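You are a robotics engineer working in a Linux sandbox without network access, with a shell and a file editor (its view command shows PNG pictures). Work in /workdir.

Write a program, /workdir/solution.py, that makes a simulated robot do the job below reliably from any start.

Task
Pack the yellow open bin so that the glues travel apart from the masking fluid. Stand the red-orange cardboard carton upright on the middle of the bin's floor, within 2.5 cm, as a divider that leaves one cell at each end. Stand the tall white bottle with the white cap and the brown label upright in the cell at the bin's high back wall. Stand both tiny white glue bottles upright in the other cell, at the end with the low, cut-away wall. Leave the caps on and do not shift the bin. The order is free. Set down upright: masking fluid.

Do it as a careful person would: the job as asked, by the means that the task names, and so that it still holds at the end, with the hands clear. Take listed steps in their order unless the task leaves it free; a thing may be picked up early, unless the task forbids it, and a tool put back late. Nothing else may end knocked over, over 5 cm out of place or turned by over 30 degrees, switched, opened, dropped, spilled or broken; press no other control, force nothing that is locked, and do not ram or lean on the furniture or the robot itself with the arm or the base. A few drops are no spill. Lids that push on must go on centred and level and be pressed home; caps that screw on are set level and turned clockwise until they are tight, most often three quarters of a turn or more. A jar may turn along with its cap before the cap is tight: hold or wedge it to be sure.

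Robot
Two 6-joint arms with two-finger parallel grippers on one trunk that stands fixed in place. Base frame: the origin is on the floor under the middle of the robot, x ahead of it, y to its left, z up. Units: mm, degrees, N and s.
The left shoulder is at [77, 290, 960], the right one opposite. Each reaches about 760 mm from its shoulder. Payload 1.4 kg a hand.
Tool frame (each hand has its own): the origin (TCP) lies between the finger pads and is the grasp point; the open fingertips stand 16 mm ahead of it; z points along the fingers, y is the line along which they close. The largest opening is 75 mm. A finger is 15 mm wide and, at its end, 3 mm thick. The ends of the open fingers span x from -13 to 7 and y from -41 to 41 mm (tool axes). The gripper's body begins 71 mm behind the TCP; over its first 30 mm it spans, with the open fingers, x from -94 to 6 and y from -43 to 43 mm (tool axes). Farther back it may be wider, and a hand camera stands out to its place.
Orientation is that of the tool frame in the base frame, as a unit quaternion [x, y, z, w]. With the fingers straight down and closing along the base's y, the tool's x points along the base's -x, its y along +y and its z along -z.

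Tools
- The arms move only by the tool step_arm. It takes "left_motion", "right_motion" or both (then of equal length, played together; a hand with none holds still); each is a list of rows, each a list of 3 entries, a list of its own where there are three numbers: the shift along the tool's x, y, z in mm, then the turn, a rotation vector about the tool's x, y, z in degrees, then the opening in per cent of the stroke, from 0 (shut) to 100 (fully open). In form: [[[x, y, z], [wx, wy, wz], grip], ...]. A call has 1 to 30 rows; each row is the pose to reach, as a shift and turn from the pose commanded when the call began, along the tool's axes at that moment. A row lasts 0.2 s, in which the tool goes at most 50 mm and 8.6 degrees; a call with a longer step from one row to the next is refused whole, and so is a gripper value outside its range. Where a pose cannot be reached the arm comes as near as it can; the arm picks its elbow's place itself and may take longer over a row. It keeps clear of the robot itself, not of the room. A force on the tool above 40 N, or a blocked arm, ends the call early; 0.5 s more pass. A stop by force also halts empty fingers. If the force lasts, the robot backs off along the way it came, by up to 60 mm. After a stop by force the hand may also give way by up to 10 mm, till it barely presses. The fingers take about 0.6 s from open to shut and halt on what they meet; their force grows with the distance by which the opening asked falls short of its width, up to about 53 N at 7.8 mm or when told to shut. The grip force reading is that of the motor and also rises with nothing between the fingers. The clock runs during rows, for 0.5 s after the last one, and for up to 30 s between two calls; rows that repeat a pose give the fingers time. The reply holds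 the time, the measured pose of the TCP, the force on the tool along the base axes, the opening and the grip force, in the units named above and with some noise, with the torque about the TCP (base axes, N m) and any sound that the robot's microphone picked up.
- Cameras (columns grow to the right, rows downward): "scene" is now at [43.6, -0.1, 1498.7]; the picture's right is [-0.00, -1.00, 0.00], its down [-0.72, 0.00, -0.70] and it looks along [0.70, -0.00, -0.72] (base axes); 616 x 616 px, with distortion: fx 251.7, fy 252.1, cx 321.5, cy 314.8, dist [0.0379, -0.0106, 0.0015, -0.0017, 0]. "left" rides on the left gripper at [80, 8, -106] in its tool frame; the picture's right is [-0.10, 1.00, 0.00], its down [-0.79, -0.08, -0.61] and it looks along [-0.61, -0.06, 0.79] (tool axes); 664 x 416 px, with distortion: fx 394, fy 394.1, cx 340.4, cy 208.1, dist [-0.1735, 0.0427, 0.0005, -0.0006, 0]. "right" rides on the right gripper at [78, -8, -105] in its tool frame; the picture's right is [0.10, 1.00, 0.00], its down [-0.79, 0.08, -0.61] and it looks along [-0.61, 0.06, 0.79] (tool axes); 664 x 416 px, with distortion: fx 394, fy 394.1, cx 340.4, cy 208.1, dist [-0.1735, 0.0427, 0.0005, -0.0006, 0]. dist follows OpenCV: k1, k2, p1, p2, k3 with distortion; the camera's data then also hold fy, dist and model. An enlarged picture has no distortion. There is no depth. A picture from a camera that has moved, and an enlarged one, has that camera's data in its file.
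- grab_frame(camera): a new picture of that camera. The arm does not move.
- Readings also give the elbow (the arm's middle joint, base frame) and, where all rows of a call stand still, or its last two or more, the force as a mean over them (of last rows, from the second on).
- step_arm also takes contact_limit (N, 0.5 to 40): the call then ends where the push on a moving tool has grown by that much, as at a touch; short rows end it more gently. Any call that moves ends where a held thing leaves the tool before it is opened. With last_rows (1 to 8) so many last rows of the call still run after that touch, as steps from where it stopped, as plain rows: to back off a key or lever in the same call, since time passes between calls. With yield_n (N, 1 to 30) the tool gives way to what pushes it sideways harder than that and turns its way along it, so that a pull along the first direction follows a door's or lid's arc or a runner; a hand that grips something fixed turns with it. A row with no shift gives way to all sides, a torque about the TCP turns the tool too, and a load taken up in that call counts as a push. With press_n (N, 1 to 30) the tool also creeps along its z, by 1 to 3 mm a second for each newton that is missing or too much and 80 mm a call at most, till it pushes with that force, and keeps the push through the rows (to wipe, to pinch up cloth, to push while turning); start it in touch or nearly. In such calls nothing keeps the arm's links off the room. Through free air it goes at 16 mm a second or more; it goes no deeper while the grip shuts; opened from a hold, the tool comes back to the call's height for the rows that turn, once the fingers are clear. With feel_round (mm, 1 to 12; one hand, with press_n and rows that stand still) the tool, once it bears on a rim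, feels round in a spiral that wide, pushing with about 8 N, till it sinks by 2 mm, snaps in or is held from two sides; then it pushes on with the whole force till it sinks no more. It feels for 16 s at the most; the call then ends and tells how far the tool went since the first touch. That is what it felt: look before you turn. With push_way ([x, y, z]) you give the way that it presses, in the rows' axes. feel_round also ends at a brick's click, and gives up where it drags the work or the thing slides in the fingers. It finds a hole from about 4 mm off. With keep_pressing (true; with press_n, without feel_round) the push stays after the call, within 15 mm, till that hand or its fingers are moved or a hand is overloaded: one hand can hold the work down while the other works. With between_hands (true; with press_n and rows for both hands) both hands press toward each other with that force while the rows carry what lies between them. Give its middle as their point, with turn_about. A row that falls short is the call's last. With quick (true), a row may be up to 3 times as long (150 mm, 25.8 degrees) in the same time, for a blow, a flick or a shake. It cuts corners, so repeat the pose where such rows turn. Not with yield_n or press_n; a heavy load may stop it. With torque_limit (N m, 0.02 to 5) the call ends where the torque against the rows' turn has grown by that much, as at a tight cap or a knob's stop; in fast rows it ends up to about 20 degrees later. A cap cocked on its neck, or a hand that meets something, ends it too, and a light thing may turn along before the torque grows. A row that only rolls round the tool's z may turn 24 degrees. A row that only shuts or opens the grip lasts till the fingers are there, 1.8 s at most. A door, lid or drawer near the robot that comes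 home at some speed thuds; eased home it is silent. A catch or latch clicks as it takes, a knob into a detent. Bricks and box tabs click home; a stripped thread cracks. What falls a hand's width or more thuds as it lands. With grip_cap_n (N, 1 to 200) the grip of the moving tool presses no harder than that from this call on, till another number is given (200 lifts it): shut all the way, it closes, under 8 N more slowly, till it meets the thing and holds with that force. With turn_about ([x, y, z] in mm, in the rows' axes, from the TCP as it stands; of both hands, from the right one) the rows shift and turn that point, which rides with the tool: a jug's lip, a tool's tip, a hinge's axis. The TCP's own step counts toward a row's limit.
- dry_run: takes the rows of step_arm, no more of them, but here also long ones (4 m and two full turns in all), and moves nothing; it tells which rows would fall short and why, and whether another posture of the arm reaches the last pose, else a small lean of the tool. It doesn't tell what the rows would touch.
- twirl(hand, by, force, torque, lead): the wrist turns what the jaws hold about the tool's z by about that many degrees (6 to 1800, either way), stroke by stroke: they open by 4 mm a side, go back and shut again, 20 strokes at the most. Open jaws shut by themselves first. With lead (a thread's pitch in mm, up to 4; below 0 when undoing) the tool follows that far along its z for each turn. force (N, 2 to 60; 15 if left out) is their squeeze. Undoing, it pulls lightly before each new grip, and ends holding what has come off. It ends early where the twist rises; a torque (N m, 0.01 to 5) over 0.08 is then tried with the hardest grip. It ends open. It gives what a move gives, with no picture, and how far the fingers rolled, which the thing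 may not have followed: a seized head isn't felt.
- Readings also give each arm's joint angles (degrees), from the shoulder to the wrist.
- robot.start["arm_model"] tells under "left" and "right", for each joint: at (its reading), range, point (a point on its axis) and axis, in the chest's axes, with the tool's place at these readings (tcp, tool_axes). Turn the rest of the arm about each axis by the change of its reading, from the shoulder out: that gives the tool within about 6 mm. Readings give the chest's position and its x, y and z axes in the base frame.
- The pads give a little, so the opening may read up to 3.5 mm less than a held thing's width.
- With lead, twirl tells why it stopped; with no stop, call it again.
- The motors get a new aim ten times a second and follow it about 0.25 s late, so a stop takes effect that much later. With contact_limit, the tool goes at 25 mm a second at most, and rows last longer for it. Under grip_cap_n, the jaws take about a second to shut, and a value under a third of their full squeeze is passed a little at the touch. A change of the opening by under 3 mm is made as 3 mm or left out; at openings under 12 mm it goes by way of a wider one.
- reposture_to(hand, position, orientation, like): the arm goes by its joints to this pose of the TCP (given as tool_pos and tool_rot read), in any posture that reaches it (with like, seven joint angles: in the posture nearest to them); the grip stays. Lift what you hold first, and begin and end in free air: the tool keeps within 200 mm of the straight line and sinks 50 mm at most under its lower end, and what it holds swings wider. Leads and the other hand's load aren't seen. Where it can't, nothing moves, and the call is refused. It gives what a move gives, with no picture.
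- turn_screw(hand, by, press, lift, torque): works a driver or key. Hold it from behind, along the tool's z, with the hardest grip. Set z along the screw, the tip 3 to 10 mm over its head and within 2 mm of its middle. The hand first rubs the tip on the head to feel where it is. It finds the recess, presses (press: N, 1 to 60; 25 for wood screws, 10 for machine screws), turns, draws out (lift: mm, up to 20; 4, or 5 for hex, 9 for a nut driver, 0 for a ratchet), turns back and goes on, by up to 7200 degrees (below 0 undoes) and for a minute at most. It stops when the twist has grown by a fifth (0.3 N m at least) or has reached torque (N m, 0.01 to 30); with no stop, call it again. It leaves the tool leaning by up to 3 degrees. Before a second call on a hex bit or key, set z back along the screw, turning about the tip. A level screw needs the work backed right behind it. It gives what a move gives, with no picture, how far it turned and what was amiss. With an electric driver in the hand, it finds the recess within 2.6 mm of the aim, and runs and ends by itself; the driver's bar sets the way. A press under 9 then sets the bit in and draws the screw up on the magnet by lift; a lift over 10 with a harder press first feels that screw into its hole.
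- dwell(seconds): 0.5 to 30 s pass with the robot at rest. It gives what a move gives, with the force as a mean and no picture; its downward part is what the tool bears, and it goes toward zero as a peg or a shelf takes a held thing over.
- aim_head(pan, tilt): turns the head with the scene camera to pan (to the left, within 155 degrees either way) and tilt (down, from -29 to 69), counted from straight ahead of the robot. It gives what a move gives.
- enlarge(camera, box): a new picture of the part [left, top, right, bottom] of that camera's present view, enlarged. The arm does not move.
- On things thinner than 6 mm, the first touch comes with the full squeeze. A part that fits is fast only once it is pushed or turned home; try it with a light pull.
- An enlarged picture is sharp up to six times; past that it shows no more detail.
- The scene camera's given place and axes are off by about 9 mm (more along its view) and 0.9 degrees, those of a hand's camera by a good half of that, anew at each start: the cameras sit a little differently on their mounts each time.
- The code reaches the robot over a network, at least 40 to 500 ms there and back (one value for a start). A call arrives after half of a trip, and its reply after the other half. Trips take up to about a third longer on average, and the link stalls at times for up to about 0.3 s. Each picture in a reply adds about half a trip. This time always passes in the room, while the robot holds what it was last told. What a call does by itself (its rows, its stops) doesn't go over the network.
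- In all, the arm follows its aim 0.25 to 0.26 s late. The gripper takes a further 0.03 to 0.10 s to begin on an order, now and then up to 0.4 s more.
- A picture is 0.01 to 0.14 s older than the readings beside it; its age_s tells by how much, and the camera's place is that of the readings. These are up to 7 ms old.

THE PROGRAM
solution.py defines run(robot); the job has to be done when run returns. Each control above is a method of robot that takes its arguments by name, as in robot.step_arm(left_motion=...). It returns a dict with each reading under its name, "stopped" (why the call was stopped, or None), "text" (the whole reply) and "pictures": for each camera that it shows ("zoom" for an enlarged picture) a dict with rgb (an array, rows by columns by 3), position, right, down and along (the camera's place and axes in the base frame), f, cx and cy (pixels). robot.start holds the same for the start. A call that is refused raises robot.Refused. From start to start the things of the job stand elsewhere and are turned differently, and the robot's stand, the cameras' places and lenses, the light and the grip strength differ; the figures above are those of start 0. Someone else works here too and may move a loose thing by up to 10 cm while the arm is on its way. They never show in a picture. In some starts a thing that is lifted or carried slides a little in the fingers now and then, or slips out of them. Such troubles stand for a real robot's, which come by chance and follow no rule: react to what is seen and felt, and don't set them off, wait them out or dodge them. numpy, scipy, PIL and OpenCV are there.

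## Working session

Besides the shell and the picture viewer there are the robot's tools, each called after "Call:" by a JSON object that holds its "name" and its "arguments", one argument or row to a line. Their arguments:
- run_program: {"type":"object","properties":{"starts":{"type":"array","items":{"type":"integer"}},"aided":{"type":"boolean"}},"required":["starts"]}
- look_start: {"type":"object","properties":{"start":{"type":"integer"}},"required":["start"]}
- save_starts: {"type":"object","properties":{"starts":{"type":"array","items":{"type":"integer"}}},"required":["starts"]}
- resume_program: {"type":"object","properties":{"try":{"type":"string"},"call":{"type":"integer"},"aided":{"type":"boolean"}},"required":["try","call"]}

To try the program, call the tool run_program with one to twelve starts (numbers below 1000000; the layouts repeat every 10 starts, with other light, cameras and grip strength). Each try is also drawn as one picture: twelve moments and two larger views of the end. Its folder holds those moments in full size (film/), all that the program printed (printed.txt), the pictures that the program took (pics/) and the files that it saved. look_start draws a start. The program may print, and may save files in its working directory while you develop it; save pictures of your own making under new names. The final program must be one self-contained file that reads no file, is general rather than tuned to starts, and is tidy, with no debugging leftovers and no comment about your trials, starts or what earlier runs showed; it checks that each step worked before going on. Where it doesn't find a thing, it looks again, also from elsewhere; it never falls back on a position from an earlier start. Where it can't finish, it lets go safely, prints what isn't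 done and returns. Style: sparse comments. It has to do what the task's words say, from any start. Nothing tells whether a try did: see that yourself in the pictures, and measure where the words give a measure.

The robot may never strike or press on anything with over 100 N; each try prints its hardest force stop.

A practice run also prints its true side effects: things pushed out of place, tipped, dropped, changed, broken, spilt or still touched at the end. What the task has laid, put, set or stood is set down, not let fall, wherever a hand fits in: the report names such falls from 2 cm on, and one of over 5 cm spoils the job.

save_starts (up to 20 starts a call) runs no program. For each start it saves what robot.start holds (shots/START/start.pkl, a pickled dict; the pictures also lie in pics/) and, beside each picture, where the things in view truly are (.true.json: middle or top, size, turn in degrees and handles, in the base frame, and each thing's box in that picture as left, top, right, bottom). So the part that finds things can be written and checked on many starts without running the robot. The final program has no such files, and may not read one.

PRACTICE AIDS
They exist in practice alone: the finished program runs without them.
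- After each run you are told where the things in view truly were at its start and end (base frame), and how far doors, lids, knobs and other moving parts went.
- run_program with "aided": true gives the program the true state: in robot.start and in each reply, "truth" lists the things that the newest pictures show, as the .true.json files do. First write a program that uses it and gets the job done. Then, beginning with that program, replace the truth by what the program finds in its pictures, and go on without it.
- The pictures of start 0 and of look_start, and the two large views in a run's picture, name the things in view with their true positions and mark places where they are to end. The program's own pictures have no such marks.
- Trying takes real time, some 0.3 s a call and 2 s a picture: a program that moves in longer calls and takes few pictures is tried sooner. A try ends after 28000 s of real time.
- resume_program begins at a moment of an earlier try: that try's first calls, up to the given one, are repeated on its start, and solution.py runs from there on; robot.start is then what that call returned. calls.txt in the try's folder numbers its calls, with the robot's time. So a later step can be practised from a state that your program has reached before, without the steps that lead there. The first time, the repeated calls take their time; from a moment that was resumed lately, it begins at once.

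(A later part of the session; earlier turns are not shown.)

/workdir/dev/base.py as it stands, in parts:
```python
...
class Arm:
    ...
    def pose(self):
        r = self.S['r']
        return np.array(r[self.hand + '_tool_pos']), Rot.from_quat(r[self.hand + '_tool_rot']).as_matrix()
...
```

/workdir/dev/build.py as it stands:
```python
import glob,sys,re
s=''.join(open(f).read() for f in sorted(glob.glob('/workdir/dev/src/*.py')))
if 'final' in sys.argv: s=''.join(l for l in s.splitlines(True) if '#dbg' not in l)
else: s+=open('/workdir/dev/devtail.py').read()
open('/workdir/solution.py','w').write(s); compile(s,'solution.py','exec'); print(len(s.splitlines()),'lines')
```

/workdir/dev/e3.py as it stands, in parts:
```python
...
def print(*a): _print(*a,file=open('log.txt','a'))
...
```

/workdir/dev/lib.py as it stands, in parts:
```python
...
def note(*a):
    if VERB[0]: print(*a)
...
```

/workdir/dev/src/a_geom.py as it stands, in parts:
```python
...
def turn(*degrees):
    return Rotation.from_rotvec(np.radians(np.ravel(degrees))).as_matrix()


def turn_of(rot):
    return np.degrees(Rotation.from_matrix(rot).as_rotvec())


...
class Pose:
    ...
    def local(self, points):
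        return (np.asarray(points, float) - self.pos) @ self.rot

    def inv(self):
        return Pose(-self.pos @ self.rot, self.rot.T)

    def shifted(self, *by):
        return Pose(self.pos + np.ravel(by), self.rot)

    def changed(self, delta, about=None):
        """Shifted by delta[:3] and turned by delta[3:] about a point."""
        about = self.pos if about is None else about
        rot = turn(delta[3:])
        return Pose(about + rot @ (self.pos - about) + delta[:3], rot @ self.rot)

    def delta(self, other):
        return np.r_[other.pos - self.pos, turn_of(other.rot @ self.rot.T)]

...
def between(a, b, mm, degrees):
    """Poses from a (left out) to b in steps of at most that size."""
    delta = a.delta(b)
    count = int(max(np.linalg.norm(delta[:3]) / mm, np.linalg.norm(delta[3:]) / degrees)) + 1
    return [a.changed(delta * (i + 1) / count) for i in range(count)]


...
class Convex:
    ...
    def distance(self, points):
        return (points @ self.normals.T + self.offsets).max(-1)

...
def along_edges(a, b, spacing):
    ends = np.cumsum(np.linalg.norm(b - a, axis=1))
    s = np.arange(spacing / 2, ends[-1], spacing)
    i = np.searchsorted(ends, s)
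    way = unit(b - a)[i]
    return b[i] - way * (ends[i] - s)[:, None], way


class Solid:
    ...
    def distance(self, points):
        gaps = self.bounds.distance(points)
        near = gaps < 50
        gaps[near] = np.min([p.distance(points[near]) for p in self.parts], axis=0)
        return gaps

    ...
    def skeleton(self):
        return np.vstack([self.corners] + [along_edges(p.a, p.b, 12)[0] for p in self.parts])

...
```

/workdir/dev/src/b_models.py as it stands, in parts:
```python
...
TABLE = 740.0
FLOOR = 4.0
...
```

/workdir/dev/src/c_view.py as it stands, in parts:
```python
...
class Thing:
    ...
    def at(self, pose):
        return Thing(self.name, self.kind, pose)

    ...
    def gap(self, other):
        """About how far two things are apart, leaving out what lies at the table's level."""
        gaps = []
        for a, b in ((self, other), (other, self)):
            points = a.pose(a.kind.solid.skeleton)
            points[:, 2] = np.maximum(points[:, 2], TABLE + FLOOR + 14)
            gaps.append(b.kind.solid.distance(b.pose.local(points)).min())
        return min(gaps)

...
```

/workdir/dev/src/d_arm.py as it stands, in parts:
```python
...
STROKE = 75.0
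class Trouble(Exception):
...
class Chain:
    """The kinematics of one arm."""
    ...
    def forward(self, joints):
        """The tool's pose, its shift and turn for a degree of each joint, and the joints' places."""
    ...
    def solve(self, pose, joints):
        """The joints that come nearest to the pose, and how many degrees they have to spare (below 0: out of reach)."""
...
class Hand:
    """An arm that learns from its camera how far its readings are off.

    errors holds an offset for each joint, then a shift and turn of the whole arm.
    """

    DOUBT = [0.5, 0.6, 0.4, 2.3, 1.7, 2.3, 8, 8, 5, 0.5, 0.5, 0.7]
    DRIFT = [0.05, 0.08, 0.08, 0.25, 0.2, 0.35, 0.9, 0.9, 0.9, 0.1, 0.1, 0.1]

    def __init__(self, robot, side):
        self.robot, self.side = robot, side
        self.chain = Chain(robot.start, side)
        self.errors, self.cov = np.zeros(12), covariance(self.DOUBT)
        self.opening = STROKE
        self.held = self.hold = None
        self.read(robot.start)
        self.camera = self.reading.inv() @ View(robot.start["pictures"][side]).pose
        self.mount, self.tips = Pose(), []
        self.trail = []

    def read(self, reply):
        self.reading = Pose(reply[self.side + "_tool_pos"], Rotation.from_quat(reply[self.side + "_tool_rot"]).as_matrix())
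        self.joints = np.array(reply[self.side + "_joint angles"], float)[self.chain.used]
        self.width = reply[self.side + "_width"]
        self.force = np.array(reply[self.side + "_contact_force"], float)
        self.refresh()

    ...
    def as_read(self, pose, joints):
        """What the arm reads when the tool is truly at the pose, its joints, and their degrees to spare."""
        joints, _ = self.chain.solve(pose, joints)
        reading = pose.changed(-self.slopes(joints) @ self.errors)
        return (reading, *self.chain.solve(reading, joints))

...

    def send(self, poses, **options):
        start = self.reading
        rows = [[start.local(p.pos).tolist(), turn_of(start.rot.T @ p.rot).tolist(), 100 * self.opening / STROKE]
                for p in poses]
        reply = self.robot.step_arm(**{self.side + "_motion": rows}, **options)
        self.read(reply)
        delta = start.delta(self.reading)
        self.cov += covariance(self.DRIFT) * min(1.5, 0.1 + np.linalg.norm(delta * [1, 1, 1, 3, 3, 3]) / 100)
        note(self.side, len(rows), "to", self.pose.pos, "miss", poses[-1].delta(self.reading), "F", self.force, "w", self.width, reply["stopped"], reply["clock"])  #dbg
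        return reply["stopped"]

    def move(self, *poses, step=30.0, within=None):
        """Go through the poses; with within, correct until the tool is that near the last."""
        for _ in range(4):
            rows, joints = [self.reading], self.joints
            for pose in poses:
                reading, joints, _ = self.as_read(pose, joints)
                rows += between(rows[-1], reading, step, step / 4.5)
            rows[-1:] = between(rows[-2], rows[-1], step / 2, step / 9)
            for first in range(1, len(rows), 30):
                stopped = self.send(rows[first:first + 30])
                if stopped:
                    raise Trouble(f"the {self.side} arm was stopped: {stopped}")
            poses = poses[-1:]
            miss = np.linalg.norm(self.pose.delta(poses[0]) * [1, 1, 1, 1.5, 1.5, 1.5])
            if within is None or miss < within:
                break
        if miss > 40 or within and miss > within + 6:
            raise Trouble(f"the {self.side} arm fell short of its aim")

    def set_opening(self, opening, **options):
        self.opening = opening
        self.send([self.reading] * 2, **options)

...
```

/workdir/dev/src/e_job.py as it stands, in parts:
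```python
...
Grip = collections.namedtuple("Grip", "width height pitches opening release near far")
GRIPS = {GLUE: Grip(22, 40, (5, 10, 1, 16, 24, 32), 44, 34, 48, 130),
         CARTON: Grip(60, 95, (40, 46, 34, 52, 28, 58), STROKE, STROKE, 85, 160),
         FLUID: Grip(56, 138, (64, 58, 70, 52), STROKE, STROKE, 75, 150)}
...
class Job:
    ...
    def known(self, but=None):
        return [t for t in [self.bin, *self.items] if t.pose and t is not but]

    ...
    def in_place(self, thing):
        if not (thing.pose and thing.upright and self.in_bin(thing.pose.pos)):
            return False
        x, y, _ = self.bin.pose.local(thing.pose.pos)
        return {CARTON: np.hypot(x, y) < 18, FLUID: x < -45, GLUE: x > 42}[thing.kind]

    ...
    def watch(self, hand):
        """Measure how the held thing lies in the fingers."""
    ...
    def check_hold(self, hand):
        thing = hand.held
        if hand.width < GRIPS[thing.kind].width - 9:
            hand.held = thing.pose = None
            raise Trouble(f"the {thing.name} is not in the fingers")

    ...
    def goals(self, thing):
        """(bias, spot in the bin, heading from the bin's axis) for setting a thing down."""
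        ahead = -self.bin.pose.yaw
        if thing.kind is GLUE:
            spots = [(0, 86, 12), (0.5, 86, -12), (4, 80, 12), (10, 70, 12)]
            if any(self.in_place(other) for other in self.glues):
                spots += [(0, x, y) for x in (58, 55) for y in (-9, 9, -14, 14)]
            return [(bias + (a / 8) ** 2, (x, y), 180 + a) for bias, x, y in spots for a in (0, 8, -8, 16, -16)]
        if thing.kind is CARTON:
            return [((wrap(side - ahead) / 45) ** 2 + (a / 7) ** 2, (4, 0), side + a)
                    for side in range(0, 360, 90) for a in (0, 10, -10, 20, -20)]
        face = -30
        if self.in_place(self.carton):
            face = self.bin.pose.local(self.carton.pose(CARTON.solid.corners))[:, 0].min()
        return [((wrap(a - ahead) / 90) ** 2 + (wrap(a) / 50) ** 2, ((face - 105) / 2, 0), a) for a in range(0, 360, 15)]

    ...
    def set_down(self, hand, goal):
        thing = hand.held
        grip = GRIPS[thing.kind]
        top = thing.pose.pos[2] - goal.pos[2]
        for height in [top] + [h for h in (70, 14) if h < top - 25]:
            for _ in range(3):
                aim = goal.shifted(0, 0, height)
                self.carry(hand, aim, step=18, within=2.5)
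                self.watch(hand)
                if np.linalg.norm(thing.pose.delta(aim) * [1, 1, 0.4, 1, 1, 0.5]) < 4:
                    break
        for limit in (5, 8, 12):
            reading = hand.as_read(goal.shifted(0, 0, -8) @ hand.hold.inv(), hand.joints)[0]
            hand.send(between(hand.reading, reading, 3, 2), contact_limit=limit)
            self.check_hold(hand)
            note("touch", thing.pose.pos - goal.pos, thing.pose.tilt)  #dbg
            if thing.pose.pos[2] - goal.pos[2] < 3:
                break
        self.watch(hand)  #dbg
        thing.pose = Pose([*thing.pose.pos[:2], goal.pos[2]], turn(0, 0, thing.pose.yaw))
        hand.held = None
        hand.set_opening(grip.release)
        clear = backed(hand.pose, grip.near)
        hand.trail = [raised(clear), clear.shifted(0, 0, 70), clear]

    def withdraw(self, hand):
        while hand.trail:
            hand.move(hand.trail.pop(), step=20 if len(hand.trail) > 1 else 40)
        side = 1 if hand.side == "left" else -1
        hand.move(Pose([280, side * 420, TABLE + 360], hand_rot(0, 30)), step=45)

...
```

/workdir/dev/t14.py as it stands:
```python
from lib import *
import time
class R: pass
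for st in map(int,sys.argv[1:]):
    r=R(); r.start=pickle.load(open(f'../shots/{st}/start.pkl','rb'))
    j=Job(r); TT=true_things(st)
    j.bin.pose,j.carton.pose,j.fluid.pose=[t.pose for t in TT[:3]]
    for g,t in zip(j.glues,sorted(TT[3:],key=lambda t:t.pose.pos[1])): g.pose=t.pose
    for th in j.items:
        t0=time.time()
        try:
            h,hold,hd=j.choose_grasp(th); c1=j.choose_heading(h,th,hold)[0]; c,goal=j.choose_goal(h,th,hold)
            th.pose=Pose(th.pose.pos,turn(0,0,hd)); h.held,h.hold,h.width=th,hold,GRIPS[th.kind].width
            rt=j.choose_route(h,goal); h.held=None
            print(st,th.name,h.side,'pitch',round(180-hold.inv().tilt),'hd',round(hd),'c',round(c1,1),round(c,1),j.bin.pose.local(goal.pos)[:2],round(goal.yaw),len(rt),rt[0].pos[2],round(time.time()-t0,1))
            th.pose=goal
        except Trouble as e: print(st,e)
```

```bash
cd /workdir/dev; cat > sh.py <<'E'
import sys,glob,cv2,numpy as np
d=sorted(glob.glob(f'/workdir/runs/{sys.argv[1]}*'))[-1]
ns=[]
for a in sys.argv[2].split(','):
    lo,_,hi=a.partition('-'); ns+=range(int(lo),int(hi or lo)+1)
w=int(sys.argv[3]) if len(sys.argv)>3 else 400; n=int(sys.argv[4]) if len(sys.argv)>4 else 4
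ims=[cv2.imread(f'{d}/dbg_{i:03d}.jpg') for i in ns]; ims=[i for i in ims if i is not None]
h=min(int(w*416/664) if any(i.shape[1]==664 for i in ims) else w,w)
ims=[cv2.resize(i,(int(i.shape[1]*h/i.shape[0]),h),interpolation=cv2.INTER_AREA) for i in ims]
ims=[cv2.copyMakeBorder(i,0,0,0,max(0,w-i.shape[1]),0)[:,:w] for i in ims]
while len(ims)%n: ims.append(ims[0]*0)
cv2.imwrite('/workdir/dev/m0.png',np.vstack([np.hstack(ims[i:i+n]) for i in range(0,len(ims),n)]))
E
cut -c1-190 ../runs/006_start0/log.txt | grep -v "^option\|^PIC" | head -70; python sh.py 006 4-12 480 3
```

```text
left 4 to [ 292.   116.1 1036.5] miss [ 0.1 -0.8 -3.5 -0.4  0.7 -0.5] F [-1.4  2.5 -3.4] w 75.0 None 1.4
left 8 to [ 277.7  420.3 1103.6] miss [-2.3  0.3  3.6  0.4 -0.6  0.6] F [ 0.3 -1.2 -0.7] w 75.0 None 3.6
right 4 to [ 228.2 -483.2 1040.5] miss [ 1.7 -0.9  0.5 -0.   0.3  0.1] F [ 2.8 -1.   0.6] w 75.0 None 5.0
right 4 to [ 278.  -419.6 1096.8] miss [-2.   0.4 -3.2  0.5  0.3 -0.2] F [-1.8 -0.8 -4.9] w 75.0 None 6.3
bin 0.77
bin [436.2 -39.6 740. ] 90.29 0.84
search carton [(np.float64(0.82), [427.0, -302.0, 740.0])]
search masking fluid [(np.float64(0.73), [532.0, -216.0, 740.0]), (np.float64(0.72), [532.0, -216.0, 740.0]), (np.float64(0.72), [531.0, -216.0, 740.0]), (np.float64(0.58), [534.0, -217.0, 7
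search first glue [(np.float64(0.81), [404.0, 134.0, 740.0]), (np.float64(0.8), [404.0, 135.0, 740.0]), (np.float64(0.75), [429.0, 195.0, 740.0]), (np.float64(0.63), [390.0, 129.0, 740.0])]
search second glue [(np.float64(0.81), [404.0, 134.0, 740.0]), (np.float64(0.8), [404.0, 135.0, 740.0]), (np.float64(0.75), [429.0, 195.0, 740.0]), (np.float64(0.62), [635.0, -237.0, 740.0])
left 9 to [ 361.   134.7 1031.7] miss [-6.5  1.8  1.7 -0.2  0.4 -0.2] F [-0.8  2.5 -1.3] w 44.0 None 22.7
mount [  3.4   3.5 -10.2] [0.55]
look [-3.7 12.1  2.5  2.2  0.5 -2.3] [80.  0.  0.  0. 55.] [146   0   0   0  29] [4.3 2.1 4.9 0.4 1.2 0.5]
left 6 to [397.4 131.3 912.4] miss [ 5.  -1.6  3.   0.2 -0.9  0.2] F [-7.3  3.7 -1.4] w 44.0 None 25.3
left 1 to [394.8 132.  910.8] miss [ 2.4 -0.9  1.4  0.  -0.1 -0.1] F [-6.2  0.6 -0.8] w 44.0 None 26.0
mount [  3.6   3.6 -10.3] [0.56, 0.61]
look [-0.6 -1.1  2.2  0.5  0.2  0.2] [70. 60. 62.  0.  0.] [ 72 178 186   0   0] [1.1 0.7 1.1 0.3 0.4 0.2]
sight [0.01, -0.01, 0.0] 0.62 [0.96]
left 4 to [399.7 132.9 829.1] miss [ 0.2 -1.   1.5  0.1 -0.1  0.3] F [-1.5  1.4  1.6] w 44.0 None 28.4
mount [  3.6   3.7 -10.2] [0.56, 0.61, 0.64]
look [-0.6  1.6 -1.8 -0.  -0.2 -0. ] [62. 73. 72.  0.  0.] [ 76 127 131   0   0] [0.45, 0.22, 0.62, 0.22, 0.28, 0.2]
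sight [0.05, 0.03, 0.0] 0.75 [0.82]
left 5 to [403.3 134.  779.5] miss [-0.38, -0.51, -0.26, -0.21, -0.1, -0.13] F [-1.2 -1.1  1.1] w 44.0 None 31.3
mount [  3.5   3.7 -10.1] [0.57, 0.61, 0.64, 0.66]
look [-0.82, 0.85, -0.54, 0.21, -0.18, -0.02] [62. 75. 75.  0.  0.] [ 47 111 118   0   0] [0.46, 0.08, 0.48, 0.18, 0.27, 0.21]
sight [0.27, 0.17, 0.0] 0.71 [0.57]
left 2 to [400.9 135.7 777.2] miss [-2.   0.8 -1.9 -0.3  0.4 -0.2] F [ 1.2 -0.2  2. ] w 18.7 None 35.0
left 4 to [397.1 136.9 801.2] miss [ -3.9   2.5 -10.8   0.5   1.2  -0.1] F [-0.4 -0.5 -3. ] w 18.7 None 36.4
look [ 1.  -0.1 -1.   0.1 -0.2 -0. ] [63. 20.  0.  0.] [59 45  0  0] [0.6 0.4 1.  0.3 0.4 0.2]
watch [ 0.7 -0.4 -1.2 -0.3  1.8  0. ] [0.81] [78] [0.9 0.2 1.1 0.5 0.8 1. ]
held [400.5 136.8 761.7] 2.66 grip at [-3.7  0.7 38.4]
goal [86. 12.  4.] -81.71
route 0.0 [[401.0, 137.0, 835.0], [423.0, 110.0, 835.0], [424.0, 46.0, 835.0]]
left 24 to [425.2  50.2 884.8] miss [ 1.3  0.1 11.6 -0.9 -1.1 -0.2] F [-6.7  5.5 -1.8] w 18.7 None 43.1
left 1 to [423.9  50.1 885.1] miss [0.05, -0.03, 0.48, -0.0, 0.23, 0.23] F [-6.   4.3 -1.6] w 18.7 None 43.8
look [ 1.9 -0.3 -1.6 -1.  -0.2 -0.1] [90.  0.  0.  0.] [253   0   0   0] [0.3, 0.27, 0.31, 0.15, 0.19, 0.2]
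watch [0.16, 0.37, 0.29, -0.1, -0.44, 0.0] [0.68] [85] [0.2 1.1 1.1 0.8 0.4 1. ]
held [425.8  46.5 845.5] 1.3 grip at [-3.4  0.5 38.1]
left 3 to [426.2  47.4 854.2] miss [ 2.5 -2.4  2.2 -0.4 -0.3 -0.2] F [ 0.6 -0.1  1.6] w 18.7 None 46.1
left 1 to [422.7  50.2 849.6] miss [-1.   0.4 -2.4  0.2  0.3  0.2] F [ 3.8 -2.8  1.3] w 18.7 None 46.9
left 1 to [422.5  50.4 849.7] miss [-1.2  0.6 -2.3  0.4  0.2  0.1] F [ 3.7 -2.3 -0.1] w 18.7 None 47.6
left 1 to [423.7  50.  851.8] miss [-0.03, 0.17, -0.18, 0.44, 0.05, 0.14] F [-5.2  2.7 -1.4] w 18.7 None 48.4
look [-0.61, 0.01, -0.71, -0.09, -0.07, -0.05] [92.  0.  0.  0.] [238   0   0   0] [0.21, 0.17, 0.25, 0.12, 0.16, 0.18]
watch [0.04, 0.06, 0.07, -0.52, -0.09, 0.02] [0.69] [85] [0.2 1.  1.1 0.8 0.4 1. ]
held [423.3  47.4 813.4] 0.31 grip at [-3.3  0.4 38. ]
left 5 to [425.4  46.7 801.9] miss [ 1.7 -3.   5.9 -0.7 -0.7 -0. ] F [0.4 0.  2.2] w 18.7 None 51.0
left 1 to [422.9  49.9 793.8] miss [-0.8  0.2 -2.1  0.1  0.1 -0.2] F [-3.1  2.3  1.9] w 18.7 None 51.8
look [-0.28, 0.05, -0.45, -0.03, -0.13, 0.18] [92.  0.  0.  0.] [207   0   0   0] [0.19, 0.12, 0.17, 0.12, 0.13, 0.21]
watch [0.08, -0.63, -0.51, 0.35, 0.12, 0.0] [0.67] [47] [0.3 1.3 1.3 1.6 0.9 1. ]
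held [422.9  47.  755. ] 0.29 grip at [-3.9  0.4 38.5]
left 7 to [422.3  50.1 788.6] miss [-1.4 -0.2 14.2  0.5  0.3  0.1] F [ 3.2 -3.3 -1.2] w 18.7 stopped in row 3 (left hand): the force on the tool changed by as much as was asked; the commande
touch [-1.5  0.2  6. ] 0.57
left 5 to [423.3  50.1 781.3] miss [-0.4 -0.2  6.9  0.2 -0.   0.1] F [-2.6  1.7  1.7] w 18.7 None 55.1
touch [-0.3 -0.  -1.2] 0.21
look [-0.27, -0.31, -0.03, 0.02, -0.02, -0.03] [90.  0.  0.  0.] [188   0   0   0] [0.2, 0.13, 0.25, 0.12, 0.13, 0.21]
watch [-0.03, 0.55, 0.36, 0.4, 0.11, 0.01] [0.64] [34] [0.4 2.1 1.7 1.9 1.  1. ]
held [422.9  47.6 743. ] 0.54 grip at [-3.4  0.4 38.2]
left 2 to [422.2  50.8 777.6] miss [-0.6  0.2 -3.7 -0.1 -0.  -0.2] F [-1.5 -0.4 -0.3] w 33.7 None 56.9
left 4 to [418.5  58.1 815.3] miss [-3.2  1.9 -9.8  1.   1.2  0. ] F [-1.2  0.5 -2.5] w 33.7 None 58.3
left 3 to [423.5  56.8 893.8] miss [ 1.7  0.6 -1.4  0.2  0.2  0.1] F [-2.5  2.1 -2.6] w 33.7 None 59.5
left 5 to [ 397.2   57.1 1036.9] miss [ 0.4  1.   7.  -0.2 -1.  -0.3] F [ 4.7 -2.6  4.3] w 33.7 None 61.0
left 10 to [ 277.6  420.5 1095.5] miss [-2.5  0.6 -4.4 -0.2 -0.   0.4] F [-0.3 -2.2 -4.3] w 33.7 None 63.6
bin [436.5 -39.7 740. ] 90.31 0.84
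recheck second glue [424.4  48.8 744. ] [1.5 1.2 0. ] 0.67 [0.87]
recheck first glue [401.4 140.  740. ] [-2.3  5.5  0. ] 0.08 [1.0]
Traceback (most recent call last):
  File "solution.py", line 1152, in run
    try: _run(_Rec(robot))
         ~~~~^^^^^^^^^^^^^
  File "solution.py", line 1117, in run[ WARN:0@0.020] global loadsave.cpp:275 findDecoder imread_('/workdir/runs/006_start0/dbg_012.jpg'): can't open/read file: check file path/integrity
```

View /workdir/dev/m0.png

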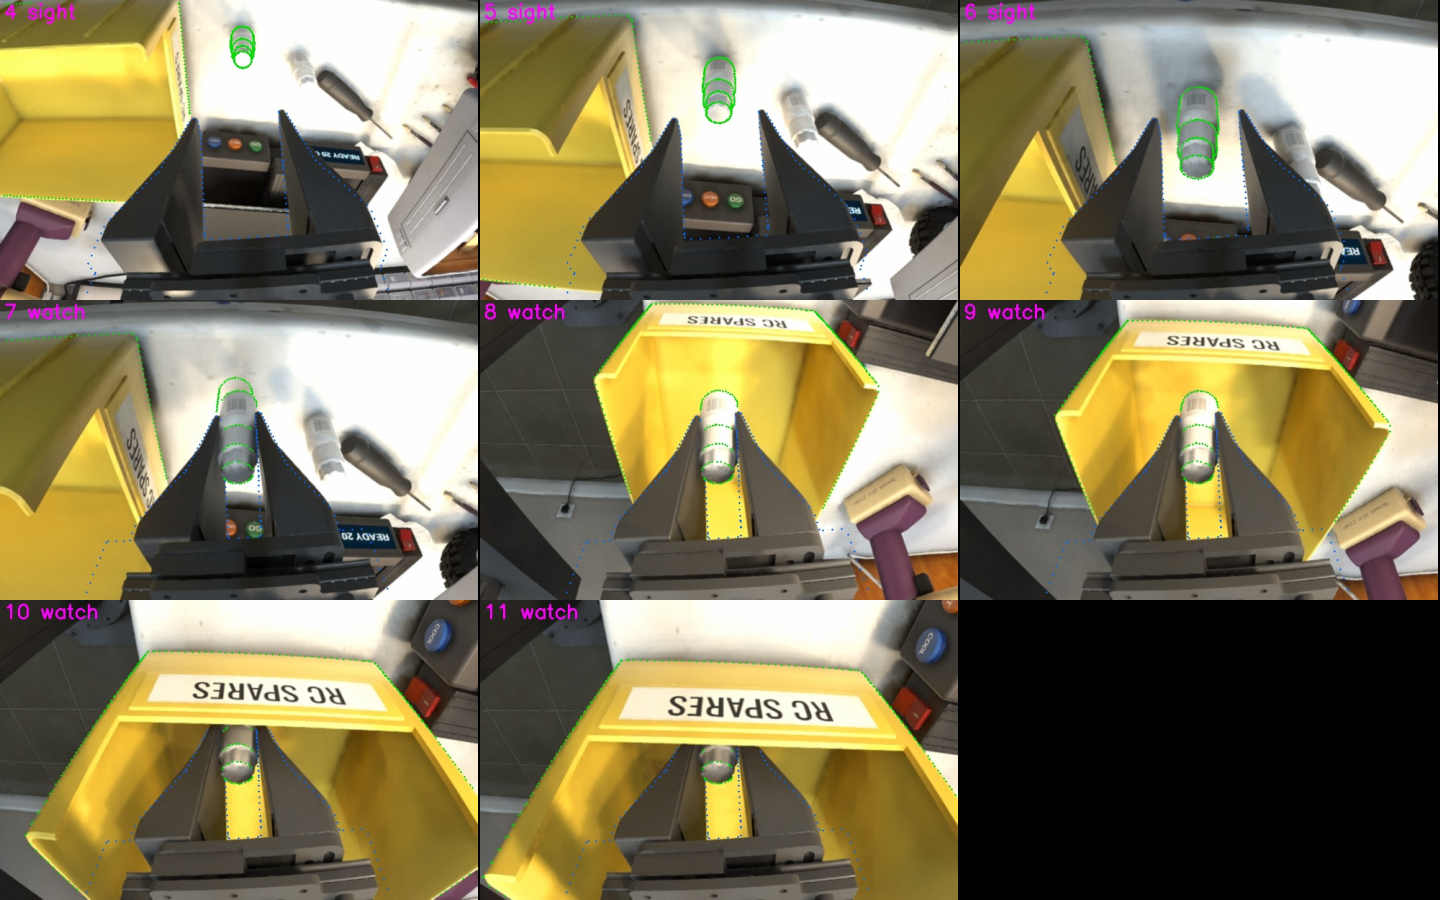

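```bash
cd /workdir/dev; python - <<'E'
s=open('src/a_geom.py').read()
s=s.replace("return np.vstack([self.corners] + [along_edges(p.a, p.b, 12)[0] for p in self.parts])",
"return np.vstack([self.corners] + [np.r_[along_edges(p.a, p.b, 12)[0], [p.corners.mean(0)]] for p in self.parts])")
open('src/a_geom.py','w').write(s)
s=open('src/e_job.py').read()
s=s.replace("return [t for t in [self.bin, *self.items] if t.pose and t is not but]","return [t.at(t.pose) for t in [self.bin, *self.items] if t.pose and t is not but]")
a=s.index("        for limit in (5, 8, 12):"); b=s.index("        self.watch(hand)  #dbg")
s=s[:a]+'''        for _ in range(6):
            before = thing.pose.pos[2]
            reading = hand.as_read(goal.shifted(0, 0, -5) @ hand.hold.inv(), hand.joints)[0]
            hand.send(between(hand.reading, reading, 3, 2), contact_limit=9)
            self.check_hold(hand)
            height = thing.pose.pos[2] - goal.pos[2]
            note("touch", thing.pose.pos - goal.pos, thing.pose.tilt)  #dbg
            if height < -2.5 or before - thing.pose.pos[2] < 1.2 and (height < 4 or hand.force[2] > 12):
                break
        if height > 9:
            raise Trouble(f"something is in the way of the {thing.name}")
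'''+s[b:]
open('src/e_job.py','w').write(s)
E
python build.py
```

```text
1158 lines
```

Call:
{"name": "run_program", "arguments": {
  "starts": [0]
}}

```text
start 0: the program ran to its end; ended at 112 s after 86 calls; force stops 0; side effects: none; picture: runs/007_start0/film.png
truly, at the start (base frame, mm): putty carton middle [429.0, -310.0, 802.0], turned -17.0 degrees; parts bin top [440.0, -50.0, 744.0], turned 180.0 degrees; masking fluid bottle middle [533.0, -225.0, 842.0], turned -96.0 degrees; glue bottle middle [408.0, 124.0, 762.0], turned -90.0 degrees; glue bottle middle [434.0, 184.0, 762.0], turned -90.0 degrees; lid middle [408.0, 124.0, 784.0], turned -90.0 degrees; lid middle [434.0, 184.0, 784.0], turned -90.0 degrees; parts bin middle [440.0, -50.0, 802.0], turned 180.0 degrees; cool button middle [523.0, 94.0, 770.0], slid to -0.0 (shut 0.0, open 3.0); preheat button middle [526.0, 118.0, 770.0], slid to -0.0 (shut 0.0, open 3.0); print button middle [528.0, 142.0, 770.0], slid to -0.0 (shut 0.0, open 3.0); hex driver middle [485.0, 264.0, 750.0], turned 54.0 degrees; printer power switch middle [535.0, 56.0, 765.0], turned to 12.0 degrees (shut -12.0, open 12.0); print head middle [647.0, 181.0, 1011.0], slid to -0.0 (shut -90.0, open 30.0); left rear truck wheel middle [404.0, 419.0, 793.0], turned to 0.0 degrees (shut 0.0, open 360.0); light bar switch middle [562.0, 304.0, 765.0], turned to 12.0 degrees (shut -12.0, open 12.0)
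truly, at the end (base frame, mm): putty carton middle [429.0, -310.0, 802.0], turned -17.0 degrees; parts bin top [440.0, -50.0, 744.0], turned 180.0 degrees; masking fluid bottle middle [533.0, -225.0, 842.0], turned -96.0 degrees; glue bottle middle [427.0, 39.0, 766.0], turned 172.0 degrees; glue bottle middle [430.0, 9.0, 766.0], turned -172.0 degrees; left rear truck wheel middle [404.0, 419.0, 793.0], turned to 0.0 degrees (shut 0.0, open 360.0); truck body shell middle [500.0, 567.0, 892.0], turned -90.0 degrees; battery pack middle [478.0, 560.0, 834.0], turned -90.0 degrees; lid middle [533.0, -225.0, 930.0], turned -96.0 degrees; truck power switch middle [557.0, 538.0, 837.0], turned to -12.0 degrees (shut -12.0, open 12.0); model truck middle [500.0, 591.0, 834.0], turned -90.0 degrees; hex driver middle [480.0, 255.0, 750.0], turned 56.0 degrees; right rear truck wheel middle [596.0, 419.0, 793.0], turned to 0.0 degrees (shut 0.0, open 360.0); print head middle [647.0, 181.0, 1011.0], slid to -0.0 (shut -90.0, open 30.0); light bar switch middle [562.0, 304.0, 765.0], turned to 12.0 degrees (shut -12.0, open 12.0)
truly, parts that move: cool button slides from 0 (shut) to 3 (open) mm: -0 at the start, -0 to -0 on the way, -0 at the end; preheat button slides from 0 (shut) to 3 (open) mm: -0 at the start, -0 to -0 on the way, -0 at the end; print button slides from 0 (shut) to 3 (open) mm: -0 at the start, -0 to -0 on the way, -0 at the end; printer power switch turns from -12 (shut) to 12 (open) degrees: 12 at the start, 12 to 12 on the way, 12 at the end; print head slides from -90 (shut) to 30 (open) mm: -0 at the start, -0 to -0 on the way, -0 at the end; left rear truck wheel turns from 0 (shut) to 360 (open) degrees: 0 at the start, 0 to 0 on the way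, 0 at the end; light bar switch turns from -12 (shut) to 12 (open) degrees: 12 at the start, 12 to 12 on the way, 12 at the end; right rear truck wheel turns from 0 (shut) to 360 (open) degrees: 0 at the start, 0 to 0 on the way, 0 at the end
stopped: no hand can take the carton to its place
not done: carton, masking fluid
```

```bash
cd /workdir/dev; cut -c1-170 ../runs/007_start0/log.txt | grep -v "^PIC\|^mount\|^look" | awk '/^recheck/{f=1} f' | grep -v "^left [0-9]* to.*None" | head -70; grep -n "^left" ../runs/007_start0/log.txt | sed -n '24,38p' | cut -c1-150; ls ../runs/007_start0/dbg* | wc -l; python sh.py 007 15-18,23-24 480 3
```

```text
recheck first glue [422.7  49.7 744. ] [-1.   3.1  0. ] 0.68 [0.84]
recheck second glue [429.4 194.7 740. ] [0.13, 0.08, 0.0] 0.75 [1.0]
recheck carton [ 426.9 -302.2  740. ] [0.04, -0.05, 0.0] 0.82 [1.0]
recheck masking fluid [ 531.5 -216.   740. ] [0.05, -0.04, 0.0] 0.73 [1.0]
option left 175.0 0.13 -7.2
sight [0.08, -0.0, 0.0] 0.49 [1.0]
sight [0.08, 0.05, 0.0] 0.73 [1.0]
sight [0.04, 0.01, 0.0] 0.77 [1.0]
watch [ 0.9 -0.7 -1.9  0.6  0.9  0. ] [0.79] [96] [0.9 0.3 1.2 0.4 0.7 1. ]
held [424.1 197.8 758.7] 2.75 grip at [-1.5  0.5 42.2]
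goal [55.  9.  4.] -89.7
route 0.0 [[424.0, 198.0, 835.0], [427.0, 110.0, 835.0], [427.0, 15.0, 835.0]]
watch [-0.08, 0.7, 0.63, -0.14, 0.11, 0.03] [0.68] [99] [0.2 1.  1.1 0.8 0.4 1. ]
held [427.8  17.2 846.1] 0.5 grip at [-0.8  0.6 41.6]
watch [-0.08, -0.22, -0.18, 0.03, 0.02, 0.04] [0.67] [99] [0.2 1.  1.1 0.8 0.4 1. ]
held [427.   15.7 811. ] 0.31 grip at [-1.   0.7 41.7]
watch [0.08, -0.51, -0.54, 0.19, -0.25, 0.03] [0.77] [84] [0.2 1.  1.1 0.8 0.4 1. ]
held [428.3  16.4 756. ] 0.58 grip at [-1.5  0.6 42.3]
left 6 to [429.7  16.8 784.5] miss [ 1.8 -0.   3.4  0.1 -0.6 -0.1] F [ 4.1 -3.7  0.7] w 18.7 stopped in row 6 (left hand): the force on the tool changed by as much as was
touch [ 2.3  0.  -1.8] 0.57
left 2 to [427.5  18.  785.6] miss [-0.4  1.3  4.6  0.5 -0.  -0. ] F [-3.7  3.5 -0.4] w 18.7 stopped in row 2 (left hand): the force on the tool changed by as much as was
touch [-0.2  1.6 -0.6] 0.49
watch [0.05, -0.24, -0.14, -0.39, -0.06, 0.05] [0.69] [78] [0.2 1.  1.1 1.  0.5 1. ]
held [426.7  16.9 743.1] 0.08 grip at [-1.7  0.5 42.4]
bin [436.2 -39.7 740. ] 90.31 0.83
recheck first glue [422.6  49.6 744. ] [-0.12, -0.13, 0.0] 0.73 [0.84]
recheck second glue [426.   19.1 744. ] [-0.7  2.2  0. ] 0.66 [0.89]
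recheck carton [ 426.9 -302.2  740. ] [0.02, -0.02, 0.0] 0.82 [1.0]
recheck masking fluid [ 531.6 -215.9  740. ] [0.03, 0.05, 0.0] 0.73 [0.99]
option right 140.0 inf None
option right 134.0 inf None
option right 146.0 inf None
option right 128.0 inf None
option right 152.0 inf None
option right 122.0 inf None
option left 140.0 inf None
option left 134.0 inf None
option left 146.0 inf None
option left 128.0 inf None
option left 152.0 inf None
option left 122.0 inf None
cpu 26.91
75:left 2 to [423.8  48.1 778.8] miss [-0.3 -0.6 -1.2  0.2  0.   0. ] F [0.4 0.6 2. ] w 33.7 None 57.9
76:left 4 to [417.2  55.5 812.8] miss [ -6.8   1.7 -13.4   1.1   1.5   0.1] F [-3.3  3.2 -0.7] w 33.7 None 59.3
77:left 4 to [425.9  54.4 895. ] miss [ 1.9  0.6 -1.3 -0.   0.1 -0.2] F [-2.4  1.4 -3.3] w 33.7 None 60.6
78:left 6 to [ 397.9   54.  1035.6] miss [-1.1  0.4  5.7 -0.2 -0.7 -0.5] F [ 6.3 -3.5  3.7] w 33.7 None 62.4
79:left 10 to [ 279.6  419.1 1096.5] miss [-0.5 -0.9 -3.3 -0.5 -0.2  0.4] F [-1.8 -3.4 -5.4] w 33.7 None 65.0
89:left 8 to [ 388.   199.8 1030.4] miss [-5.1  3.7  0.6 -0.2  0.4 -0.5] F [-4.7  3.6 -3.7] w 43.8 None 67.8
90:left 6 to [422.9 195.2 913.4] miss [ 4.8 -0.9  3.9  0.6 -1.2  0.6] F [-3.8  0.  -0.8] w 43.8 None 69.6
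91:left 1 to [420.6 195.4 911.1] miss [ 2.5 -0.7  1.7 -0.4 -0.3 -0.2] F [-0.8 -0.5  1.3] w 43.8 None 70.3
96:left 4 to [423.  194.2 829.8] miss [-2.3 -1.   2.2 -0.1  0.1  0. ] F [ 0.6 -0.9  1.9] w 43.8 None 73.0
100:left 1 to [423.1 196.2 825.5] miss [-2.2  0.9 -2.1  0.2  0.7  0.2] F [-3.4  0.8  0.9] w 43.8 None 74.5
101:left 1 to [425.2 195.7 825.5] miss [-0.1  0.4 -2.1  0.1  0.1 -0.2] F [-1.4 -0.1  1.2] w 43.8 None 75.3
102:left 1 to [425.2 195.7 825.6] miss [-0.1  0.4 -2.   0.1  0.1 -0.2] F [-2.9  0.4 -1.1] w 43.8 None 76.1
103:left 1 to [426.1 195.4 826.1] miss [ 0.8  0.1 -1.5 -0.2  0.  -0.1] F [ 5.8 -1.8 -1.4] w 43.8 None 77.0
104:left 5 to [432.6 193.4 787.1] miss [ 3.1 -1.3  7.3 -0.4 -1.  -0.1] F [-0.6 -1.7  2.5] w 43.8 None 78.5
105:left 2 to [428.5 194.5 780.9] miss [-1.  -0.2  1.1  0.1  0.  -0.2] F [-3.2  0.5  2.6] w 43.8 None 79.5
25
```

View /workdir/dev/m0.png

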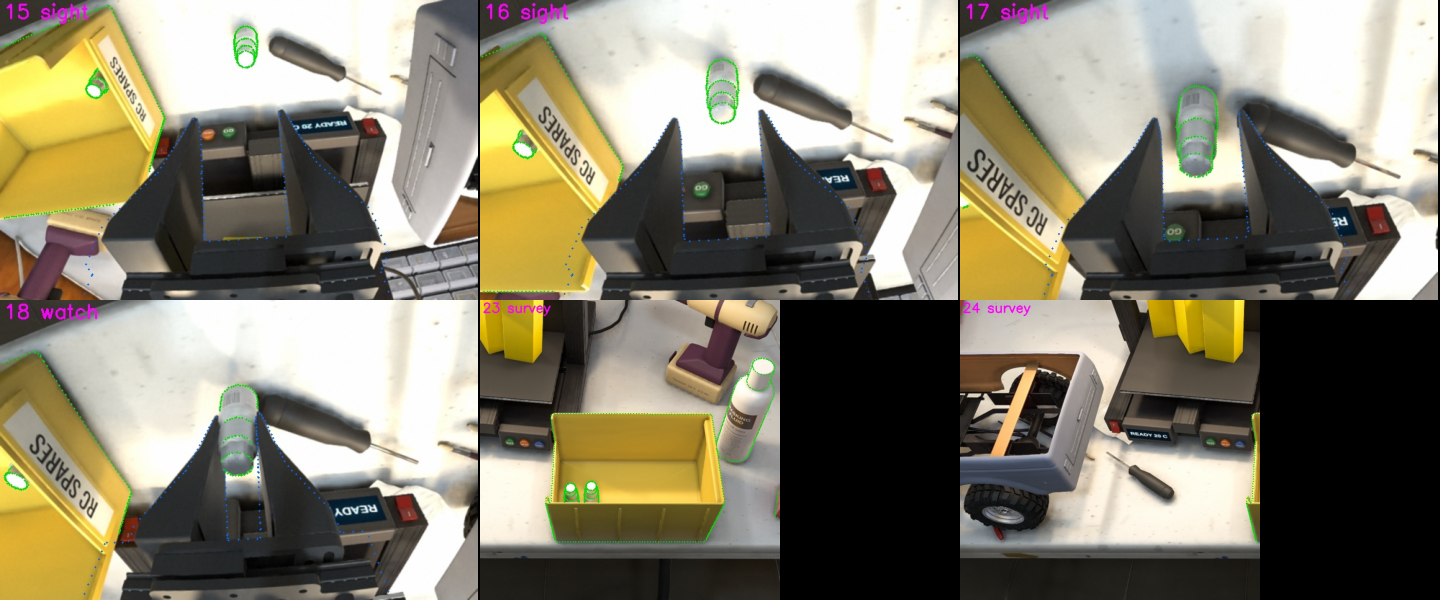

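```bash
cd /workdir/dev; cat >> lib.py <<'E'
def load_rec(run):
    f=open(sorted(glob.glob(f'{D}/../runs/{run}*'))[-1]+'/rec.pkl','rb'); start=pickle.load(f); calls=[]
    while True:
        try: calls.append(pickle.load(f))
        except EOFError: return start,calls
E
cat > t16.py <<'E'
from lib import *
start,calls=load_rec(sys.argv[1]); side=sys.argv[2]
ch=Chain(start,side)
def rd(r): return Pose(r[side+'_tool_pos'],Rotation.from_quat(r[side+'_tool_rot']).as_matrix()),np.array(r[side+'_joint angles'])[ch.used]
cmd,q=rd(start); np.set_printoptions(precision=2,formatter={'float':lambda x:'%6.2f'%x})
for n,kw,r in calls:
    if n!='step_arm' or side+'_motion' not in kw: continue
    row=kw[side+'_motion'][-1]; cmd=cmd@Pose(row[0],turn(row[1])); p,q1=rd(r)
    lag=np.linalg.solve(ch.forward(q1)[1],p.delta(cmd))
    print(len(kw[side+'_motion']),np.clip(q1-q,-9,9),'lag',lag,'S' if r['stopped'] else '')
    if r['stopped']: print(r['stopped']); break
    q=q1
E
python t16.py 007 left
```

```text
4 [  8.50  -9.00   0.80   1.10   9.00   6.60] lag [  0.04  -0.27  -0.84   0.56   0.39   0.40] 
8 [ -9.00  -9.00  -1.50   4.70  -9.00  -9.00] lag [ -0.23  -0.02  -0.45   0.53  -0.22  -0.30] 
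9 [  9.00   9.00   2.00  -9.00   9.00   9.00] lag [  0.14   1.01  -1.09  -0.32   0.62   0.51] 
6 [ -8.10   9.00  -8.30  -1.10  -9.00  -0.20] lag [ -0.30   0.58  -0.55   0.17  -0.37  -0.38] 
1 [ -0.30   0.00   0.80  -0.10  -1.00  -0.70] lag [ -0.27   0.05   0.25   0.00  -0.15  -0.40] 
4 [ -0.60   5.70   9.00  -9.00   0.10  -0.80] lag [ -0.07   0.54   0.23  -0.07  -0.08  -0.21] 
1 [ -0.10   0.70   0.00   0.00  -0.10   0.00] lag [  0.02   0.76  -0.36   0.21  -0.19  -0.18] 
1 [  0.10   0.70  -0.80   0.50   0.00   0.00] lag [ -0.04   0.38  -0.20   0.03  -0.36  -0.12] 
1 [  0.00   0.00   0.00  -0.40   0.00   0.00] lag [ -0.02  -0.01   0.02   0.10  -0.44  -0.11] 
1 [  0.10  -0.10   0.00   0.10   0.00   0.00] lag [ -0.06  -0.35   0.26   0.12  -0.52  -0.04] 
5 [ -0.20   4.20   3.10  -8.20  -0.30   0.10] lag [ -0.20   0.96  -0.40   0.19  -0.31  -0.30] 
1 [ -0.20   1.80  -0.50   0.30   0.00  -0.10] lag [ -0.16   0.52  -0.68   0.16  -0.14  -0.40] 
1 [ -0.10   0.00  -0.30  -0.10   0.00  -0.40] lag [ -0.12   0.08  -0.66   0.19  -0.04  -0.25] 
1 [  0.10   0.00  -0.30   0.20   0.00   0.00] lag [ -0.08  -0.27  -0.43   0.07   0.11  -0.11] 
2 [  0.00   0.00   0.00  -0.10   0.20   0.00] lag [ -0.12  -0.37  -0.21   0.04   0.05  -0.04] 
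4 [  0.10  -3.40  -2.00   5.90  -0.10  -0.10] lag [ -0.15  -0.91  -0.42   0.17   0.03   0.05] 
25 [  9.00   5.00  -9.00   9.00  -8.90  -9.00] lag [  0.19   1.05  -1.17   0.65   0.33   0.12] 
1 [  0.30   2.10  -3.30   3.10  -0.10   0.00] lag [  0.24   0.58  -0.50   0.34   0.43   0.18] 
3 [  0.20   0.90   4.80  -5.30   0.40   0.10] lag [  0.20   1.09  -0.63   0.34   0.47   0.21] 
1 [  0.00   0.70   0.00   0.10   0.10  -0.10] lag [  0.12   0.91  -0.77   0.32   0.45   0.15] 
4 [  0.30   4.10   4.30  -8.70   0.50   0.20] lag [  0.07   0.97  -0.11  -0.05   0.39   0.32] 
1 [ -0.20   0.30   0.60  -0.50   0.00   0.20] lag [  0.18   0.83  -0.10   0.13   0.36   0.20] 
6 [  0.10   1.10   1.60  -2.80  -0.10   0.00] lag [  0.01   0.77   0.28  -0.32   0.02  -0.25] 
2 [  0.00   0.00   0.20  -0.20   0.00   0.00] lag [ -0.01   0.64   0.30  -0.32   0.01  -0.26] 
4 [ -0.20  -3.40  -1.90   7.00   0.00  -0.10] lag [ -0.33  -0.73  -0.54   0.13   0.02  -0.73] 
4 [ -0.60  -3.70  -9.00   9.00  -0.10  -0.80] lag [ -0.09  -1.19   0.01  -0.06   0.10  -0.33] 
6 [ -2.80  -9.00   9.00  -9.00  -7.10   9.00] lag [ -0.26  -0.56   0.35  -0.39  -0.21   0.09] 
10 [ -9.00  -9.00   9.00   9.00  -3.00  -4.10] lag [ -0.70   0.18  -0.59   0.45  -0.43  -0.72] 
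8 [  9.00   9.00   2.80  -9.00   9.00   9.00] lag [  0.35   0.55  -0.79  -0.25   0.74   0.40] 
6 [ -2.70   9.00  -9.00   7.80  -3.80  -0.40] lag [ -0.20   0.69  -0.57   0.34  -0.54  -0.35] 
1 [ -0.40   0.20   0.40   0.10  -1.30  -0.90] lag [ -0.08   0.52   0.12   0.21  -0.23  -0.09] 
4 [ -0.20   6.30   9.00  -9.00   0.10  -0.10] lag [ -0.18   1.00  -0.18  -0.04  -0.16  -0.31] 
1 [ -0.40   0.80   0.00  -0.40  -0.30  -0.20] lag [ -0.15   0.62  -0.13  -0.46  -0.26  -0.48] 
1 [  0.00   0.00   0.10  -0.60   0.00  -0.20] lag [ -0.13   0.33  -0.19  -0.26  -0.28  -0.27] 
1 [  0.00   0.00  -0.10   0.10   0.00   0.00] lag [ -0.11   0.05  -0.23  -0.07  -0.30  -0.07] 
1 [ -0.10  -0.10   0.00  -0.10  -0.10   0.00] lag [ -0.01  -0.23  -0.15   0.14  -0.11   0.09] 
5 [  0.00   4.50   2.00  -7.60   0.00   0.00] lag [ -0.00   0.86  -0.11   0.09   0.04   0.15] 
2 [  0.10   0.80   0.30   0.00   0.10   0.00] lag [ -0.10   1.13  -0.29  -0.03  -0.02   0.23] 
2 [  0.00   0.10  -0.30   0.20   0.00   0.10] lag [ -0.02   0.88   0.09  -0.27   0.01   0.09] 
4 [  0.00  -1.90  -1.60   5.20   0.10   0.00] lag [  0.07  -0.90  -0.61   0.59   0.03   0.17] 
24 [  9.00   9.00  -9.00   9.00  -5.80  -9.00] lag [  0.15   0.54  -0.07   0.13   0.27   0.14] 
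1 [  0.20   1.00  -1.80   2.40   0.00  -0.10] lag [  0.19   0.52  -0.04  -0.05   0.26   0.21] 
3 [  0.30   0.10   6.40  -6.80   0.30   0.10] lag [  0.16   0.88   0.05  -0.05   0.34   0.05] 
1 [  0.00   0.30   0.60  -0.40   0.00   0.00] lag [  0.09   0.91  -0.59   0.52   0.36  -0.21] 
1 [  0.00   0.00   0.00   0.40   0.10  -0.40] lag [  0.05   0.82  -0.90   0.41   0.37  -0.08] 
1 [  0.00   0.20  -0.50  -0.10   0.00   0.10] lag [  0.06   0.55  -0.80   0.53   0.40  -0.10] 
4 [  0.00   2.70   6.10  -9.00   0.00   0.10] lag [  0.13   0.74  -0.01  -0.01   0.56  -0.11] 
1 [  0.20   0.20   0.90  -0.60   0.40  -0.20] lag [ -0.02   0.66  -0.05  -0.02   0.37  -0.00] 
6 [ -0.20   1.20   0.90  -2.20   0.00   0.00] lag [  0.05   1.15  -0.18  -0.00  -0.11   0.19] S
stopped in row 6 (left hand): the force on the tool changed by as much as was asked; the commanded pose now lies on the row's line, as far along as the tool got
```

```bash
cd /workdir/dev; python - <<'E'
s=open('src/d_arm.py').read()
a=s.index("    def send(self"); b=s.index("        delta = start.delta(self.reading)")
s=s[:a]+'''    def send(self, poses, lead=1.0, **options):
        """One call through poses as the arm reads them, each joint led by its friction."""
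        start, joints, lag = self.reading, self.joints, self.lag
        origin = start.changed(self.chain.forward(joints)[1] @ lag)
        rows = []
        for pose in poses:
            before, (joints, _) = joints, self.chain.solve(pose, joints)
            lag = lead * np.clip(lag + 2.5 * (joints - before), -self.FRICTION, self.FRICTION)
            aim = pose.changed(self.chain.forward(joints)[1] @ lag)
            rows.append([origin.local(aim.pos).tolist(), turn_of(origin.rot.T @ aim.rot).tolist(),
                         100 * self.opening / STROKE])
        reply = self.robot.step_arm(**{self.side + "_motion": rows}, **options)
        self.read(reply)
        lag = np.linalg.lstsq(self.chain.forward(self.joints)[1], self.reading.delta(aim), rcond=1e-3)[0]
        self.lag = np.clip(lag, -self.FRICTION, self.FRICTION) * (not reply["stopped"])
'''+s[b:]
s=s.replace('''    DRIFT = [0.05''','''    FRICTION = np.array([0.18, 0.7, 0.4, 0.2, 0.3, 0.28])
    DRIFT = [0.05''')
s=s.replace('''        self.opening = STROKE
''','''        self.opening, self.lag = STROKE, np.zeros(6)
''')
s=s.replace("self.send([self.reading] * 2, **options)","self.send([self.reading] * 2, lead=0, **options)")
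s=s.replace('''def move(self, *poses, step=30.0, within=None):''','''def move(self, *poses, step=28.0, within=None):''')
s=s.replace("between(rows[-1], reading, step, step / 4.5)","between(rows[-1], reading, step, min(5.5, step / 4.5))")
open('src/d_arm.py','w').write(s)
s=open('src/c_view.py').read()
s=s.replace('''            points[:, 2] = np.maximum(points[:, 2], TABLE + FLOOR + 14)
            gaps.append(b.kind.solid.distance(b.pose.local(points)).min())''','''            points = points[points[:, 2] > TABLE + FLOOR + 14]
            gaps.append(b.kind.solid.distance(b.pose.local(points)).min(initial=np.inf))''')
open('src/c_view.py','w').write(s)
s=open('src/e_job.py').read()
s=s.replace("Grip(22, 40, (5","Grip(22, 43, (5")
s=s.replace("step=40","step=36").replace("step=45","step=36").replace("else 40)","else 36)")
s=s.replace("if hand.width < GRIPS[thing.kind].width - 9:","if hand.width < 0.35 * GRIPS[thing.kind].width:")
s=s.replace("spots += [(0, x, y) for x in (58, 55) for y in (-9, 9, -14, 14)]","spots += [(y * first / 200, x, y) for x in (57, 54) for y in (-9, 9, -14, 14) for first in placed]")
s=s.replace('''            if any(self.in_place(other) for other in self.glues):
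    ''','''            placed = [self.bin.pose.local(other.pose.pos)[1] for other in self.glues if self.in_place(other)]
''')
s=s.replace("spots = [(0, 86, 12), (0.5, 86, -12), (4, 80, 12), (10, 70, 12)]","spots = [(0, 85, 12), (0.5, 85, -12), (4, 80, 12), (10, 70, 12)]")
open('src/e_job.py','w').write(s)
E
python t14.py 0 3; python build.py
```

```text
0 first glue left pitch 5 hd 8 c 4.3 0.4 [85. 12.] -90 3 835.0 2.7
0 second glue left pitch 5 hd -8 c 0.0 1.1 [54. -9.] -90 3 835.0 0.6
0 carton right pitch 40 hd -17 c 0.8 2.6 [4. 0.] 0 2 890.0 0.4
0 masking fluid right pitch 64 hd 22 c 1.7 1.4 [-65.5  -0. ] 75 2 890.0 1.2
3 first glue left pitch 5 hd 90 c 14.0 0.4 [85. 12.] -90 3 835.0 5.5
3 second glue left pitch 5 hd -8 c 0.0 -0.6 [ 54. -14.] -90 3 835.0 0.1
3 carton right pitch 40 hd 17 c 0.1 2.6 [ 4. -0.] 0 2 890.0 0.2
3 masking fluid right pitch 64 hd 22 c 0.3 1.4 [-65.5   0. ] 75 2 890.0 0.5
1168 lines
```

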